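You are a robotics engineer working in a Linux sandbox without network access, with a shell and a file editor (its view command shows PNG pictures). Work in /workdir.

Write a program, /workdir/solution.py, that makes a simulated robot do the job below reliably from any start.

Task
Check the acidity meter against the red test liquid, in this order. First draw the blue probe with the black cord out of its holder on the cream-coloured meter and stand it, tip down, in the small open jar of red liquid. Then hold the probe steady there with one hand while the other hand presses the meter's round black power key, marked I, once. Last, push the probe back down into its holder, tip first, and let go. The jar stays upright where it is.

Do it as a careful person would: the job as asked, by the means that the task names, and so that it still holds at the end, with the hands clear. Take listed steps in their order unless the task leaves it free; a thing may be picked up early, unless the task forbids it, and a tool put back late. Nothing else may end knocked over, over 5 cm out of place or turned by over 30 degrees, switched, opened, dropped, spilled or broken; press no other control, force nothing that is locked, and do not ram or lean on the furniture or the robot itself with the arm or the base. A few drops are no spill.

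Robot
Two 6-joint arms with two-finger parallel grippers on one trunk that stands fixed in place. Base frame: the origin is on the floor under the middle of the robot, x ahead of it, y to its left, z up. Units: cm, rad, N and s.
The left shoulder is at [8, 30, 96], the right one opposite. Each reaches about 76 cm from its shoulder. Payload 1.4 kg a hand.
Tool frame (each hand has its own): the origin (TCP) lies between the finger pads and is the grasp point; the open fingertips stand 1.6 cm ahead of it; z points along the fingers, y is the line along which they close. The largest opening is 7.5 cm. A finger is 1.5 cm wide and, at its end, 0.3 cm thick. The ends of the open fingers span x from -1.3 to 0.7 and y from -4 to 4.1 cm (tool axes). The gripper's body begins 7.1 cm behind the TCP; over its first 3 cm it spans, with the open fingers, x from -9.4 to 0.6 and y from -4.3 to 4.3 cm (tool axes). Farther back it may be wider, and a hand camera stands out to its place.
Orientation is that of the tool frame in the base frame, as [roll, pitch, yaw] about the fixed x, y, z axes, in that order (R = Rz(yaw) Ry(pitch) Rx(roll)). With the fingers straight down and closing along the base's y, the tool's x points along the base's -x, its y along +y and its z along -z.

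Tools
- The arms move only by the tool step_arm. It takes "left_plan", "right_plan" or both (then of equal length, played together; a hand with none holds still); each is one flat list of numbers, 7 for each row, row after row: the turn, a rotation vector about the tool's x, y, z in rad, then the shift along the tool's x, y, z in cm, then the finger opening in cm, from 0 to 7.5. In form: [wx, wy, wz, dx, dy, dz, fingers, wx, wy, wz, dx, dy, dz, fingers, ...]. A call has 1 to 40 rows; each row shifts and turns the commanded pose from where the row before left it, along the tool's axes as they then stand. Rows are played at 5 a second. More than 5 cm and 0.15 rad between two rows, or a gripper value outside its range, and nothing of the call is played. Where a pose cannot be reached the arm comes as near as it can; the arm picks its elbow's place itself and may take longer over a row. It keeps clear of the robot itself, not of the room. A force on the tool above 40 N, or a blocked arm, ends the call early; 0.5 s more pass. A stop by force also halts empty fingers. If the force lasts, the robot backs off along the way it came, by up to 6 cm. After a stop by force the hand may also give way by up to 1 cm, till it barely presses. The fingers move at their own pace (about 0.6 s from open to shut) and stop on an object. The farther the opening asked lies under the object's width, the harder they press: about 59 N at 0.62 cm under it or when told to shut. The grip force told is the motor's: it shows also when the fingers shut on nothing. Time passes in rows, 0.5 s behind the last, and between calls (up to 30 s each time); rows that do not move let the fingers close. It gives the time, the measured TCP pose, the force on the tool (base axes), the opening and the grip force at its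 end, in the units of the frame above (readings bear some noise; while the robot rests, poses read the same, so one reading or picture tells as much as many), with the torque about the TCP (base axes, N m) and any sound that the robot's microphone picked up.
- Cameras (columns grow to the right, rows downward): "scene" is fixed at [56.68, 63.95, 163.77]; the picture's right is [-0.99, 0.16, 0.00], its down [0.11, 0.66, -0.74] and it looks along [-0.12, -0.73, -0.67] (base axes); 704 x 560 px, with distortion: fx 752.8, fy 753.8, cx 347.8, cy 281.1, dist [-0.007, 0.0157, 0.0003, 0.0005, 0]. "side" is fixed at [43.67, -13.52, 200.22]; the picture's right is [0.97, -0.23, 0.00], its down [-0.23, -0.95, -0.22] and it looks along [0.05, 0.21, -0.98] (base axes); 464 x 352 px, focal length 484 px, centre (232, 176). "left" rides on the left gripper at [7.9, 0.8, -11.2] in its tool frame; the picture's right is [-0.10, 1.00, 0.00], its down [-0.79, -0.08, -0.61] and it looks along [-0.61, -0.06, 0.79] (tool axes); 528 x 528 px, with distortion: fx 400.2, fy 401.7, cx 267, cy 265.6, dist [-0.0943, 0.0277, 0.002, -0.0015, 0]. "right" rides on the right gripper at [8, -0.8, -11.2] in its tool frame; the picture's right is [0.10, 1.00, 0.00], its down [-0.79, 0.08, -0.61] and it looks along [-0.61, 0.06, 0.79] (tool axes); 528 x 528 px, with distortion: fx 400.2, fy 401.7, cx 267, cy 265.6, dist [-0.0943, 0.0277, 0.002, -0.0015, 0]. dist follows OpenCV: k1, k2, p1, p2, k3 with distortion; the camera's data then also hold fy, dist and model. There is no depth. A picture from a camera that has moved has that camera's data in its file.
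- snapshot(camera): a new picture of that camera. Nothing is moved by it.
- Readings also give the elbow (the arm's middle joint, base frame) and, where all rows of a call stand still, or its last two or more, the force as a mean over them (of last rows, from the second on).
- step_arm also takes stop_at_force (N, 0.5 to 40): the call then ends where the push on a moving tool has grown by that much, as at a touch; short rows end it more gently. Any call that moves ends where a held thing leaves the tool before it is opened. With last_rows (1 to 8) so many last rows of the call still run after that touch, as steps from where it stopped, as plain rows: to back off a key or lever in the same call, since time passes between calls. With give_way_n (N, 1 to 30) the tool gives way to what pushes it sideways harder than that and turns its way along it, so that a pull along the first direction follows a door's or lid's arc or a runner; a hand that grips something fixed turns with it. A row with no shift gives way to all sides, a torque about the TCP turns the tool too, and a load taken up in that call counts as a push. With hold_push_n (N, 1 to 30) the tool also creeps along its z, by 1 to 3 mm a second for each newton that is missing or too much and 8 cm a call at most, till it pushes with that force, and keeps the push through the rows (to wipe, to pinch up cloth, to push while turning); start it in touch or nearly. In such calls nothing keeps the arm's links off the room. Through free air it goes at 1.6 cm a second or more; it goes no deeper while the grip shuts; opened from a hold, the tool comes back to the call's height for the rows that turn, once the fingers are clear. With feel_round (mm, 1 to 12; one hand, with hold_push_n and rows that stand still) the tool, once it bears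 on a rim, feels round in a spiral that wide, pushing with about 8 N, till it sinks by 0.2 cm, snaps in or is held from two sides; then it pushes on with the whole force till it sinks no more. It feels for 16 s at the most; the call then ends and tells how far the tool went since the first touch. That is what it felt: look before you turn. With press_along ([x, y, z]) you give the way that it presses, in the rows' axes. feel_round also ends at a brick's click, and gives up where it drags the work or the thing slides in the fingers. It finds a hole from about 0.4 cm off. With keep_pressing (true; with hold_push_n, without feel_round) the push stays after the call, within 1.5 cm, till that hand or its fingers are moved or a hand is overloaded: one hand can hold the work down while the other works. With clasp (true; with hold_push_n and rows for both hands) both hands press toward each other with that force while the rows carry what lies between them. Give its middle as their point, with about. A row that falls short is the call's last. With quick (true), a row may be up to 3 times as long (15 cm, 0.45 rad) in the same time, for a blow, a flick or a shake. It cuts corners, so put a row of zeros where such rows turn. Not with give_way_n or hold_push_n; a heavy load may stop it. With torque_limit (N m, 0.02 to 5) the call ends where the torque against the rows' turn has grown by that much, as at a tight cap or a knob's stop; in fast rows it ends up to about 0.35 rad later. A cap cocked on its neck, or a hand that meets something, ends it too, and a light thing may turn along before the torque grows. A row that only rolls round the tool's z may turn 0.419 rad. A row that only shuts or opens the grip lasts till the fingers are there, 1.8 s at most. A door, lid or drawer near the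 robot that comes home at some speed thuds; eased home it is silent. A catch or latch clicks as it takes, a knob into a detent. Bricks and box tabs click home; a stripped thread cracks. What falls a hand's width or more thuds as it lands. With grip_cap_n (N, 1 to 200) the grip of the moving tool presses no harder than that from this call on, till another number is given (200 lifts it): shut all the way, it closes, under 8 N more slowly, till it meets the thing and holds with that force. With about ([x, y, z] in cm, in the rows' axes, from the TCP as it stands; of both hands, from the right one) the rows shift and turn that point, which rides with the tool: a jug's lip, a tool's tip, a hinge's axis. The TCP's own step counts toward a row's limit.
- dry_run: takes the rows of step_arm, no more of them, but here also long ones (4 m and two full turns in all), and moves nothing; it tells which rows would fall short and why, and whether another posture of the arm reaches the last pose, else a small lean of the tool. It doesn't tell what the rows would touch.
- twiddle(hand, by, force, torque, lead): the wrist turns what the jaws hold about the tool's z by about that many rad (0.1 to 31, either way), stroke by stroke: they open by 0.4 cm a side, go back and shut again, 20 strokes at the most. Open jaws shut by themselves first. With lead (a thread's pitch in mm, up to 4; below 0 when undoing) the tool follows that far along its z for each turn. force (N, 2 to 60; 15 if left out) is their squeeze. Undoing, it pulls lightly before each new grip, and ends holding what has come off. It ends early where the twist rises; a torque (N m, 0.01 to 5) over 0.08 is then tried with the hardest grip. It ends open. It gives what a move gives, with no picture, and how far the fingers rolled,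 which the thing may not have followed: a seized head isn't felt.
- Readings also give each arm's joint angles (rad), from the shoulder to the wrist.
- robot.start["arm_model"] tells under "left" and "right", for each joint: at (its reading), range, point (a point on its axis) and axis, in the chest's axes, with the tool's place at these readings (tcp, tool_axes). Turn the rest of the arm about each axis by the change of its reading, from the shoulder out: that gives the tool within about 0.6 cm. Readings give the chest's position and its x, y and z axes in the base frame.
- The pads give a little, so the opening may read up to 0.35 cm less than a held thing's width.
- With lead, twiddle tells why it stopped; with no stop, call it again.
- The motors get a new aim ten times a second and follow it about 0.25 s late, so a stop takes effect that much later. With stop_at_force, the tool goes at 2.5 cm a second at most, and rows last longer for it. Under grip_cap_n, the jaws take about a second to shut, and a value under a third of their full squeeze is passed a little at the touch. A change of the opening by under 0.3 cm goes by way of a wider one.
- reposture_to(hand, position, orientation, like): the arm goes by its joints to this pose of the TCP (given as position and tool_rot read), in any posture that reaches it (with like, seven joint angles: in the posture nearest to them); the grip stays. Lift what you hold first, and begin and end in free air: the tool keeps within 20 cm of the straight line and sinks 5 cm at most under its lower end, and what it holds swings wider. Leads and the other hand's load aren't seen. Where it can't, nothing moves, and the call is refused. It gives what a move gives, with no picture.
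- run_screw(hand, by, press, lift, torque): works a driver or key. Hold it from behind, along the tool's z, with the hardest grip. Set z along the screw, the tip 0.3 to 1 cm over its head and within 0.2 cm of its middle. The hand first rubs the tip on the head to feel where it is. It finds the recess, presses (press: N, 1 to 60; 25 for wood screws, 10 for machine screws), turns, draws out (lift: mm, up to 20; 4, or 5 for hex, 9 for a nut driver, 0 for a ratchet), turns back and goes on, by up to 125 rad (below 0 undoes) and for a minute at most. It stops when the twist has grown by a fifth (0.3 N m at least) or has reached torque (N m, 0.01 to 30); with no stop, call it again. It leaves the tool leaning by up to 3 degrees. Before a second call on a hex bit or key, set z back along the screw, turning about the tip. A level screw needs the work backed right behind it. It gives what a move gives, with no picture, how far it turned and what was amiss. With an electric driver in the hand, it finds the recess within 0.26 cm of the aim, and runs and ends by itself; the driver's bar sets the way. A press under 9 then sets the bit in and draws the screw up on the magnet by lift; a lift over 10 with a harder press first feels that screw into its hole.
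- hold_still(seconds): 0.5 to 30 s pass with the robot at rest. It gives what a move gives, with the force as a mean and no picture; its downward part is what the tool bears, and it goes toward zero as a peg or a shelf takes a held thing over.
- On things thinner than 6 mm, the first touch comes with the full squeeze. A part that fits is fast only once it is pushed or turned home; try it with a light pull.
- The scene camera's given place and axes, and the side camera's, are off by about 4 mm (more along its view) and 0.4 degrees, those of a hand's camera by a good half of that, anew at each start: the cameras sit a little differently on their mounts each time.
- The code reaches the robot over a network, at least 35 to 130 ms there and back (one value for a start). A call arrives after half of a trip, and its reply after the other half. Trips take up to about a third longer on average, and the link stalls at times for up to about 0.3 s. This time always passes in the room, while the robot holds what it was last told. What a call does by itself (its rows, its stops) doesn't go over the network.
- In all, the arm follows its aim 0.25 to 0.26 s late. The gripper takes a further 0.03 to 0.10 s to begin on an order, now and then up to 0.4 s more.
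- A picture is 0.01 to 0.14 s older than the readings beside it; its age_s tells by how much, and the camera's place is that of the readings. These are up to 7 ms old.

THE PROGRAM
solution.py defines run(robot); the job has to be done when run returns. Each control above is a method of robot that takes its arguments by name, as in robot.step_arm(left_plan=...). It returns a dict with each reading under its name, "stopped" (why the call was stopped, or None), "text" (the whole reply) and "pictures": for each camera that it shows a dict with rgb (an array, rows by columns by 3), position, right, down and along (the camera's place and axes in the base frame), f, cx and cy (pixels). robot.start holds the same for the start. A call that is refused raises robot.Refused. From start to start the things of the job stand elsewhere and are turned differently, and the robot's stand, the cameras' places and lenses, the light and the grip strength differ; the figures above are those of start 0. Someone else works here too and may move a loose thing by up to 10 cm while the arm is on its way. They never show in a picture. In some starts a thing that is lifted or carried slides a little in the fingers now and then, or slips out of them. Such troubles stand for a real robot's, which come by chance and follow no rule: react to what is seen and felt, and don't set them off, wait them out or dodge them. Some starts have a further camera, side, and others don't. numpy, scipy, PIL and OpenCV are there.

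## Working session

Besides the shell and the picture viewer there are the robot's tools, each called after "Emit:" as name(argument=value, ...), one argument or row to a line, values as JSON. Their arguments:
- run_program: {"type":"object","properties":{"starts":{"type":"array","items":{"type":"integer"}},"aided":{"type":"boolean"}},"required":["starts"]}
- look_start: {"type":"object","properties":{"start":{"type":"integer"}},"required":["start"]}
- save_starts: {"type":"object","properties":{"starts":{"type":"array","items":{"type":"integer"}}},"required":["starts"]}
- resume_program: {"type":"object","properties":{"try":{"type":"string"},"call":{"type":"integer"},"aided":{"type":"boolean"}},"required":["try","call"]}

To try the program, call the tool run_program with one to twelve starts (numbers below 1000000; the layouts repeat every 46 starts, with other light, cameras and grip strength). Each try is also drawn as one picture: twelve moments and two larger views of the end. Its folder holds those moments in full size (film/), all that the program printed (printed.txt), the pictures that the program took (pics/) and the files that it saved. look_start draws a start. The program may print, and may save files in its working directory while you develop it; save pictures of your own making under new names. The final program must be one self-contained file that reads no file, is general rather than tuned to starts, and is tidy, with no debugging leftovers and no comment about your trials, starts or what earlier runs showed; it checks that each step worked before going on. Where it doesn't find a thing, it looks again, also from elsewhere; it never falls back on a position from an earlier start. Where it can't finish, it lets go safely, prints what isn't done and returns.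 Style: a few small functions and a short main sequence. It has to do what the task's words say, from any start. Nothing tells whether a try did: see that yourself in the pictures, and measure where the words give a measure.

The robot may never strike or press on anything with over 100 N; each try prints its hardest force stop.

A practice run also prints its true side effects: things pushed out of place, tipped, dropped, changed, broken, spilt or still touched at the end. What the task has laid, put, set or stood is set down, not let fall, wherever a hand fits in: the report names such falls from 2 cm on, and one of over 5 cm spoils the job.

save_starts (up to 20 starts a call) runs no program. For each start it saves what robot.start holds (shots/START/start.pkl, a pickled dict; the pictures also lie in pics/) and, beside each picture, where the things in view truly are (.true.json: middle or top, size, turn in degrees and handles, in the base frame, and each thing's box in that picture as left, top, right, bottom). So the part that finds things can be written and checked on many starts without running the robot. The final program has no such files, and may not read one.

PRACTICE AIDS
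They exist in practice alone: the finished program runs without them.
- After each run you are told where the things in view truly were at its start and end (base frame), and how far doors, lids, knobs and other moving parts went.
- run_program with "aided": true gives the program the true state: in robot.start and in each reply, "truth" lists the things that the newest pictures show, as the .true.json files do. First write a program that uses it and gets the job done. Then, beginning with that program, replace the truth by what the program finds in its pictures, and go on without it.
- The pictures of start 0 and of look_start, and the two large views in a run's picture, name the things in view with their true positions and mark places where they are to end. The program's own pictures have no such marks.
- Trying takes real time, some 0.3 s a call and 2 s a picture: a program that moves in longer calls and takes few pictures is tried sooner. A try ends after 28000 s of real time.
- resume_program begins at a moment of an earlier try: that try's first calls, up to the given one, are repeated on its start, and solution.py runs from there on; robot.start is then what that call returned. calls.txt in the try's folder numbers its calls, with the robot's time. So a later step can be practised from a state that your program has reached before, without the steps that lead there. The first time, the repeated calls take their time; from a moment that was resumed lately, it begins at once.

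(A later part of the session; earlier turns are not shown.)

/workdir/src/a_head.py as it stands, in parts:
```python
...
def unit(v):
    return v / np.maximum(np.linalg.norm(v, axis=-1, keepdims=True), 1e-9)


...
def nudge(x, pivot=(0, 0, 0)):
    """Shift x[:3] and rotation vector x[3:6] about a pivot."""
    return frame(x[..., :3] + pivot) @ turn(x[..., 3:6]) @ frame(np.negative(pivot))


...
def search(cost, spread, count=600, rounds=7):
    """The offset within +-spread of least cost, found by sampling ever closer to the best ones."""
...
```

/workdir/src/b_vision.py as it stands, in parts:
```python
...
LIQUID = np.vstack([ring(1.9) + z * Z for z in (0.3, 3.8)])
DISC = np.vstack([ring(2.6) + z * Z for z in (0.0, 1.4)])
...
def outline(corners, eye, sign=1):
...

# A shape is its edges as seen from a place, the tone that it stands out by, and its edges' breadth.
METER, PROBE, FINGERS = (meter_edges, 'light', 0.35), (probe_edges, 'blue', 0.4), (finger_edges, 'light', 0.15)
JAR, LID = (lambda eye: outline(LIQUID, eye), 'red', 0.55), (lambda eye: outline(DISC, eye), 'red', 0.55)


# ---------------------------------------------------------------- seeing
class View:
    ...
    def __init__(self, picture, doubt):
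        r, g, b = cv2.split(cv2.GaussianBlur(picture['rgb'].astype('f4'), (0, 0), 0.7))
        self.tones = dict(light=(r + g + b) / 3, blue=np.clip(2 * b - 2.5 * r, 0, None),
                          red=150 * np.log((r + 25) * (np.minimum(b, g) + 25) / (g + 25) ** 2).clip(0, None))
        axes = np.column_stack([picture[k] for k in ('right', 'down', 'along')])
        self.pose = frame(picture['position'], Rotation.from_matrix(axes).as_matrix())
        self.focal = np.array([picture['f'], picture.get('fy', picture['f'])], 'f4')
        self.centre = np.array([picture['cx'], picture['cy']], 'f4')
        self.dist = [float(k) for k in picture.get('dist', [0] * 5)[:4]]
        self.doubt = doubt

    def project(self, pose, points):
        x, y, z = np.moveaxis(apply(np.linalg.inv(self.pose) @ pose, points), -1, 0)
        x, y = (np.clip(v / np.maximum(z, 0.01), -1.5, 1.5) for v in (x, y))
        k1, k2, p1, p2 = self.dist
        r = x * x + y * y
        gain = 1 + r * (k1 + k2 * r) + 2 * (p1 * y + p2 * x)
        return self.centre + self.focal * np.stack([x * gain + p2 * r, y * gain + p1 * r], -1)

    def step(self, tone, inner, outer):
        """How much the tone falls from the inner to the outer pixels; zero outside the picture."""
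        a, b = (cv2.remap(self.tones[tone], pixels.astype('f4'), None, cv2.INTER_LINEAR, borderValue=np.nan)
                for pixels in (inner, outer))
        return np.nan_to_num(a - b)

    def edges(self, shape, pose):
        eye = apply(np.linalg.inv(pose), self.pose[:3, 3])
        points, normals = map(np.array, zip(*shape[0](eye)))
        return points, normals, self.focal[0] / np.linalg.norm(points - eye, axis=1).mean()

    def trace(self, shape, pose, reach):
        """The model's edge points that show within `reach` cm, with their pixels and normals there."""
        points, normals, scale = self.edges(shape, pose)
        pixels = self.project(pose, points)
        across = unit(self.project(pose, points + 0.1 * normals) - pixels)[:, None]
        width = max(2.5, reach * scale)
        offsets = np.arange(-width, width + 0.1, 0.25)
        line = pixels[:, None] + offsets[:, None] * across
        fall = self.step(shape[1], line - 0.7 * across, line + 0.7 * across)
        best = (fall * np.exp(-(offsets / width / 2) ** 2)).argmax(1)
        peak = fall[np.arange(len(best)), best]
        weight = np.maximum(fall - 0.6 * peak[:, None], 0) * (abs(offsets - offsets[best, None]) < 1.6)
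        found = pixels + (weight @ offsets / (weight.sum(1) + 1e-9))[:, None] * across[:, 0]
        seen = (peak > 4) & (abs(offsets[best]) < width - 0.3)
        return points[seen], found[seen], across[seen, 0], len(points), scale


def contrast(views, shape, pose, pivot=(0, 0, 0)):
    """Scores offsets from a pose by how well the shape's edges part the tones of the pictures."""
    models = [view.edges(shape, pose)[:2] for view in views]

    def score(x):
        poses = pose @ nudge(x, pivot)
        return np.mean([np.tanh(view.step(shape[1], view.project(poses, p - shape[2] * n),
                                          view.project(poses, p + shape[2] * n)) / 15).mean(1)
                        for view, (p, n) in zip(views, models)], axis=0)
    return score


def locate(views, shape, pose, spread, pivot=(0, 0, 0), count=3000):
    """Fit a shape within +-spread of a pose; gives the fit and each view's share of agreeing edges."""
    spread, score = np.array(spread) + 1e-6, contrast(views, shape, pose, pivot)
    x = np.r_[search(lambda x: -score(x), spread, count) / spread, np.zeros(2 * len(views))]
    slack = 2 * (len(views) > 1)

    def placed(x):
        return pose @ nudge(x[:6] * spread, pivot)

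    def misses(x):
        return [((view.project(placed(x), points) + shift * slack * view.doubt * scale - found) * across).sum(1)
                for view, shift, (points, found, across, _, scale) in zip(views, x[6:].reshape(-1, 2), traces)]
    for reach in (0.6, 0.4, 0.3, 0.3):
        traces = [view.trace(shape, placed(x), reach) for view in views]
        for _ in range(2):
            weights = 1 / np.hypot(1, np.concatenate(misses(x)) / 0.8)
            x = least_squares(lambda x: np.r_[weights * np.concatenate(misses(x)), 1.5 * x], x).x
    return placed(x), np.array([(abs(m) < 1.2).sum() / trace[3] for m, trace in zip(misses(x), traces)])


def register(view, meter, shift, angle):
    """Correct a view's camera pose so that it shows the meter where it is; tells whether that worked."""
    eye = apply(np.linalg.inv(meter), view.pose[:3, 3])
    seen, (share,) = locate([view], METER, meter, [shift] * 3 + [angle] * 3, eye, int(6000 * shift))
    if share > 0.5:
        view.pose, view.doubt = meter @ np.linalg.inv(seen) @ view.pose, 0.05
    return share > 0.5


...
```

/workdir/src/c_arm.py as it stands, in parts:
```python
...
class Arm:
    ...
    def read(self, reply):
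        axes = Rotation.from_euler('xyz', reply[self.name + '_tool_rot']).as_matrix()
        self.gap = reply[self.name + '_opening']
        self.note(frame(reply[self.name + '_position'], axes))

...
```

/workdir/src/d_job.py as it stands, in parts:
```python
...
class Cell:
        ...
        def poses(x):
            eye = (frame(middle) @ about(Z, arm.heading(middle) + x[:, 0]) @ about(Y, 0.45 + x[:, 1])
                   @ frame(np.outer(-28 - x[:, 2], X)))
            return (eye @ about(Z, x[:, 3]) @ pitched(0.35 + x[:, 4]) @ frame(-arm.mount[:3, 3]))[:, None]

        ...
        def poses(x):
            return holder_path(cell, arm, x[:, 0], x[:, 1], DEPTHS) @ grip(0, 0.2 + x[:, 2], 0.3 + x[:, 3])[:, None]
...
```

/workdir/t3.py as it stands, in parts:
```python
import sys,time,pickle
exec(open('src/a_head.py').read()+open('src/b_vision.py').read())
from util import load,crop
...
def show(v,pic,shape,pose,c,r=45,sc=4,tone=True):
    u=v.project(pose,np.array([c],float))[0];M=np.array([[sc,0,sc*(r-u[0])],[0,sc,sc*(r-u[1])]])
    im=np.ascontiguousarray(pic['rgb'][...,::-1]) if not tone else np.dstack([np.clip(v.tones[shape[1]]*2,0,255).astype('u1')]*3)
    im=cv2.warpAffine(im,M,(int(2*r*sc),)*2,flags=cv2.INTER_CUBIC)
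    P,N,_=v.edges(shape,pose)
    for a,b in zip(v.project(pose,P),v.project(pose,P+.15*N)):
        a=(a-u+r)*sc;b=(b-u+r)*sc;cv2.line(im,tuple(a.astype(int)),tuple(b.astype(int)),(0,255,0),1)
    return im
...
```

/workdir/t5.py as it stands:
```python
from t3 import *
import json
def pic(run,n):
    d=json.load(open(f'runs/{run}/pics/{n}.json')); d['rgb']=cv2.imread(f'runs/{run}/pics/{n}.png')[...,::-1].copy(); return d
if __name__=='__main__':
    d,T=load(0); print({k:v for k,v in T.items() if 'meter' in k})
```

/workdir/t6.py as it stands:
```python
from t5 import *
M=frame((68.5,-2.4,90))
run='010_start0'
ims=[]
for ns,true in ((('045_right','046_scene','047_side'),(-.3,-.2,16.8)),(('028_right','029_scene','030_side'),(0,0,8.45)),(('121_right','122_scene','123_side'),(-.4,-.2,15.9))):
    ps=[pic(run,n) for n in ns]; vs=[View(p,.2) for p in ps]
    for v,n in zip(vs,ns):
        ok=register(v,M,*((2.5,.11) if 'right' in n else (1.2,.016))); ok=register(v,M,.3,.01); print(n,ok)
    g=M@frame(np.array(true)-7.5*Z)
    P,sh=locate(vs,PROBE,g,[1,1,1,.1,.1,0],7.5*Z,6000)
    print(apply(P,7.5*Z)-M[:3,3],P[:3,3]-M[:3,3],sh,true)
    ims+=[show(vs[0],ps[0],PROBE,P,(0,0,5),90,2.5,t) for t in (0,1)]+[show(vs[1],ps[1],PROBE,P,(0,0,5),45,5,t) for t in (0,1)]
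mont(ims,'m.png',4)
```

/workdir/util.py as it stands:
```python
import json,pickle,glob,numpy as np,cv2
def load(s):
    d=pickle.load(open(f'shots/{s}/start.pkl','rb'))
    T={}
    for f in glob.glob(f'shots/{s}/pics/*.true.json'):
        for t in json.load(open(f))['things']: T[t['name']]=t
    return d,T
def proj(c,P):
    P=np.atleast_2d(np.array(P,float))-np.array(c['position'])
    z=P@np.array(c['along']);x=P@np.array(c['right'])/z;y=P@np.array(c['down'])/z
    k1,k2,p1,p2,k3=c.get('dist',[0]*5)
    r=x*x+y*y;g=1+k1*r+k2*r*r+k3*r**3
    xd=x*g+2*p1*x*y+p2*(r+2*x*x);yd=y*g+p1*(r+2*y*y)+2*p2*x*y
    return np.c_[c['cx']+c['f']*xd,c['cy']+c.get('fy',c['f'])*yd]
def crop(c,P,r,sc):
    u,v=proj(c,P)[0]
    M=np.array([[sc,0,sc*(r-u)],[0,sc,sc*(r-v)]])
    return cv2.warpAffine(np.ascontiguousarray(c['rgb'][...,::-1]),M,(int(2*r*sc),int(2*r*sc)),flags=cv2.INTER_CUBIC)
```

View /workdir/m.png

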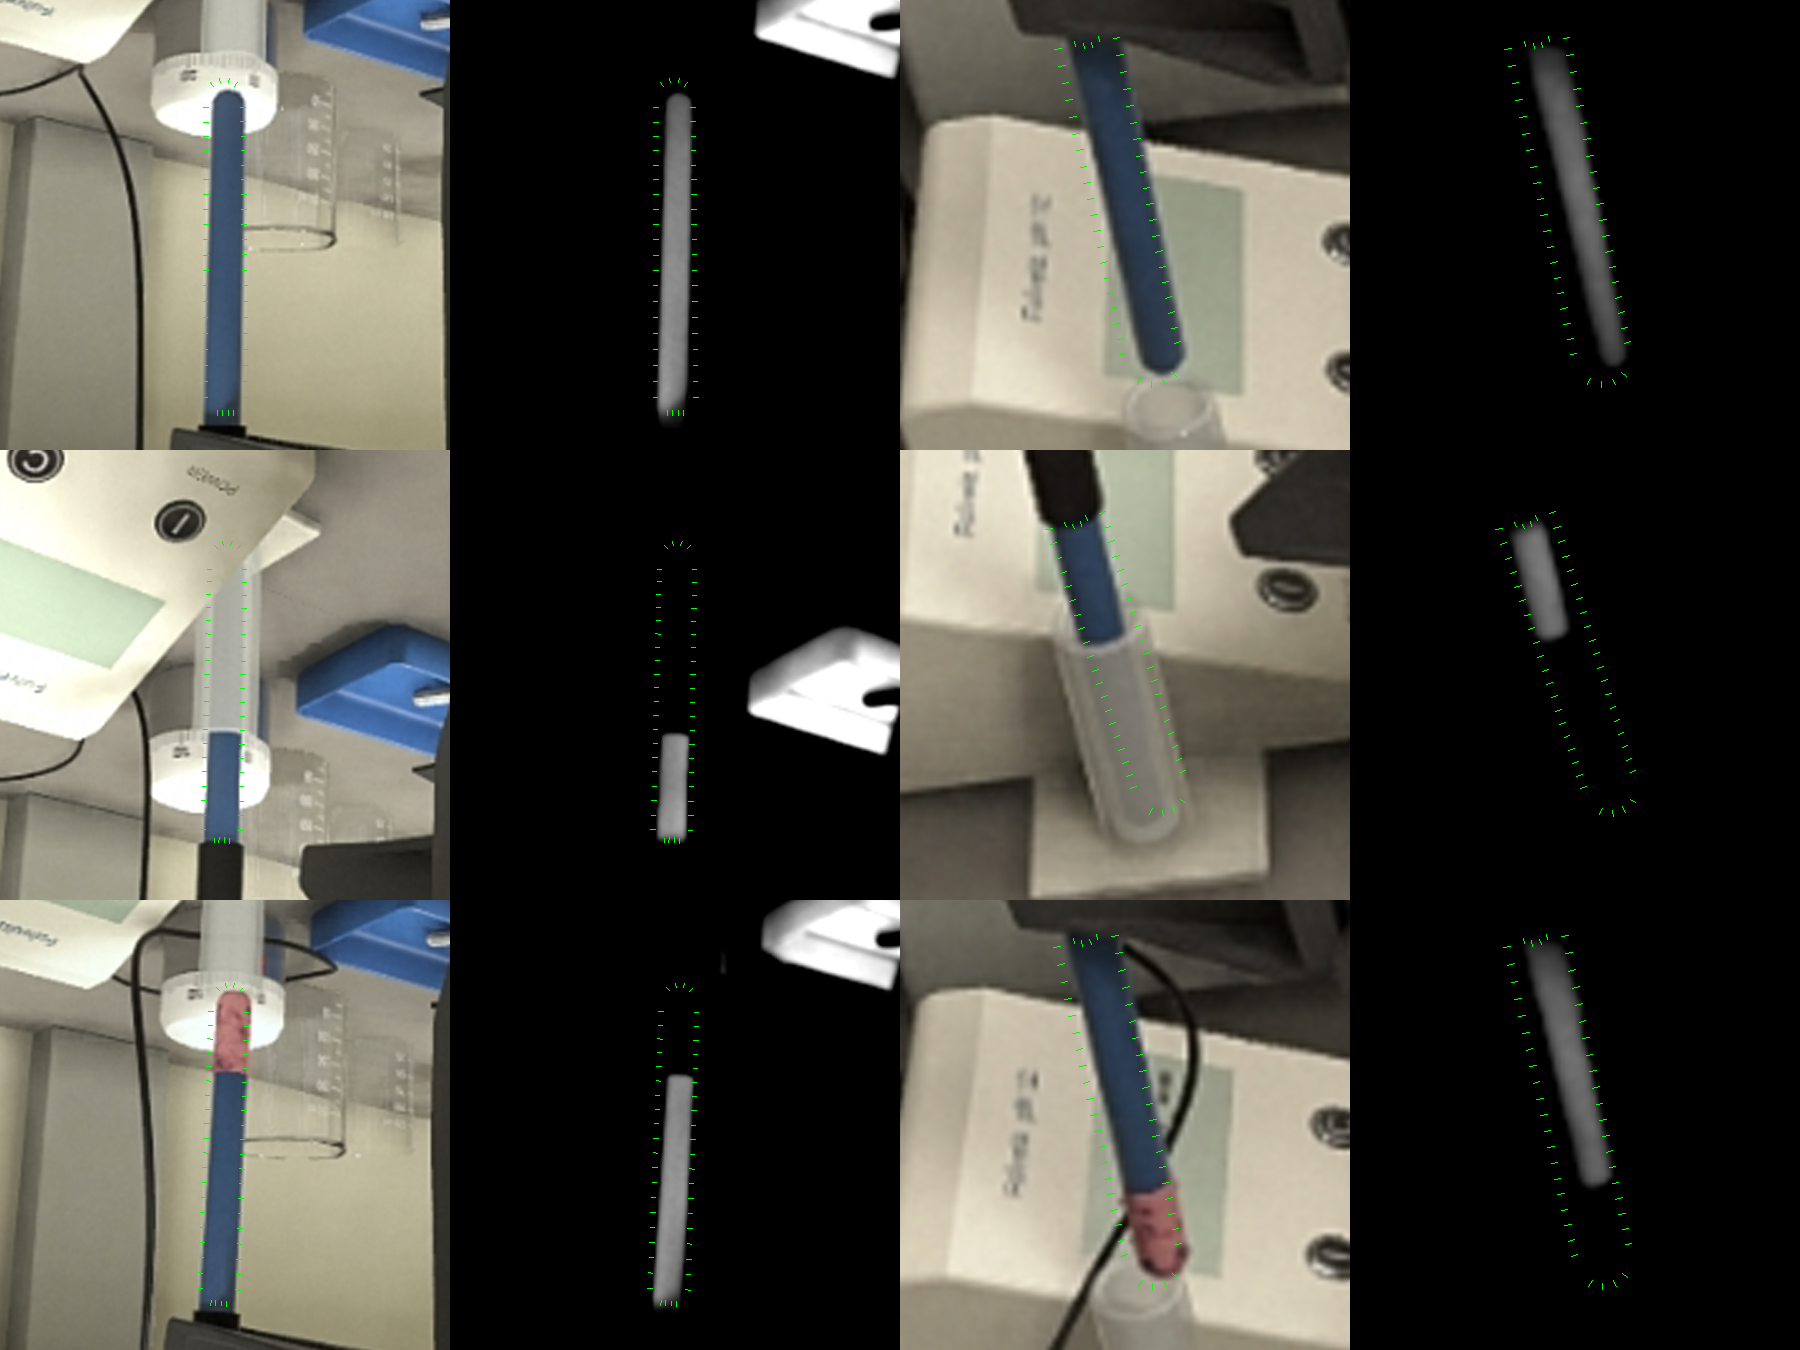

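```bash
cd /workdir; export OMP_NUM_THREADS=1 OPENBLAS_NUM_THREADS=1; mkdir -p bak; cp -r src bak/src1; python - <<'E'
s=open('src/b_vision.py').read()
old=s[s.index("    x = np.r_[search(lambda x: -score(x)"):s.index("def register")]
new='''    # The unknowns are the shape's offset and each view's own error, all in units of their spreads.
    scales = np.concatenate([spread] + [view.doubt * DOUBT * (len(views) > 1) for view in views])
    x = np.r_[search(lambda x: -score(x), spread, count) / spread, np.zeros(6 * len(views))]
    picks = [np.kron(np.r_[1, own], np.eye(6)) * scales for own in np.eye(len(views))]
    for reach in (0.6, 0.4, 0.3, 0.3):
        found = [view.misses(shape, pose @ nudge(pick @ x + TWITCHES, pivot), reach) for view, pick in zip(views, picks)]
        slopes = np.vstack([(m[1:] - m[0]).T / TWITCHES.max() @ pick for (m, _), pick in zip(found, picks)])
        level = np.concatenate([m[0] for m, _ in found]) - slopes @ x
        for _ in range(3):
            weighted = slopes.T / (1 + ((level + slopes @ x) / 0.8) ** 2)
            x = np.linalg.solve(weighted @ slopes + 2 * np.eye(len(x)), -weighted @ level)
    return pose @ nudge(x[:6] * spread, pivot), np.array([(abs(m[0]) < 1.2).sum() / total for m, total in found])


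'''
s=s.replace(old,new)
old=s[s.index("    def trace("):s.index("def contrast")]
new='''    def misses(self, shape, poses, reach):
        """For the edge points that show within `reach` cm of the first pose: by how many pixels each pose
        misses them. Also how many points were sought."""
        points, normals, scale = self.edges(shape, poses[0])
        pixels = self.project(poses, points)
        across = unit(self.project(poses[0], points + 0.1 * normals) - pixels[0])[:, None]
        width = max(2.5, reach * scale)
        offsets = np.arange(-width, width + 0.1, 0.25)
        line = pixels[0, :, None] + offsets[:, None] * across
        fall = self.step(shape[3], line - 0.7 * across, line + 0.7 * across)
        best = (fall * np.exp(-(offsets / width / 2) ** 2)).argmax(1)
        peak = fall[np.arange(len(best)), best]
        weight = np.maximum(fall - 0.6 * peak[:, None], 0) * (abs(offsets - offsets[best, None]) < 1.6)
        misses = ((pixels - pixels[0]) * across[:, 0]).sum(-1) - weight @ offsets / (weight.sum(1) + 1e-9)
        return misses[:, (peak > 4) & (abs(offsets[best]) < width - 0.3)], len(points)


'''
s=s.replace(old,new)
s=s.replace('''# A shape is its edges as seen from a place, the tone that it stands out by, and its edges' breadth.
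METER, PROBE, FINGERS = (meter_edges, 'light', 0.35), (probe_edges, 'blue', 0.4), (finger_edges, 'light', 0.15)
JAR, LID = (lambda eye: outline(LIQUID, eye), 'red', 0.55), (lambda eye: outline(DISC, eye), 'red', 0.55)
''','''# A shape is its edges as seen from a place, the tone that it stands out by, and its edges' breadth.
METER, PROBE, FINGERS = (meter_edges, 'light', 0.35, 'light'), (probe_edges, 'blue', 0.4, 'tint'), (finger_edges, 'light', 0.15, 'light')
JAR, LID = (lambda eye: outline(LIQUID, eye), 'red', 0.55, 'red'), (lambda eye: outline(DISC, eye), 'red', 0.55, 'red')
DOUBT, TWITCHES = np.array([1.4, 1.4, 1.4, 0.15, 0.15, 0.15]), 1e-3 * np.eye(7, 6, -1)
''')
s=s.replace("blue=np.clip(2 * b - 2.5 * r, 0, None),","blue=np.clip(2 * b - 2.5 * r, 0, None), tint=np.maximum(b - r + 25, r - g - 10),")
open('src/b_vision.py','w').write(s)
E
sed -i 's/v.tones\[shape\[1\]\]\*2/v.tones[shape[3]]*2/' t3.py; time python t6.py
```

```text
045_right True
046_scene True
047_side True
[-0.25 -0.18 16.81] [-0.16 -0.23  9.31] [0.92 0.88 0.33] (-0.3, -0.2, 16.8)
028_right True
029_scene True
030_side True
[-0.05 -0.01  8.45] [-0.16 -0.04  0.95] [0.44 0.5  0.65] (0, 0, 8.45)
121_right True
122_scene True
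123_side True
[-0.52 -0.3  15.79] [-0.62 -0.26  8.29] [0.9  0.96 0.29] (-0.4, -0.2, 15.9)
real	0m3.284s
user	0m3.104s
sys	0m0.104s
```

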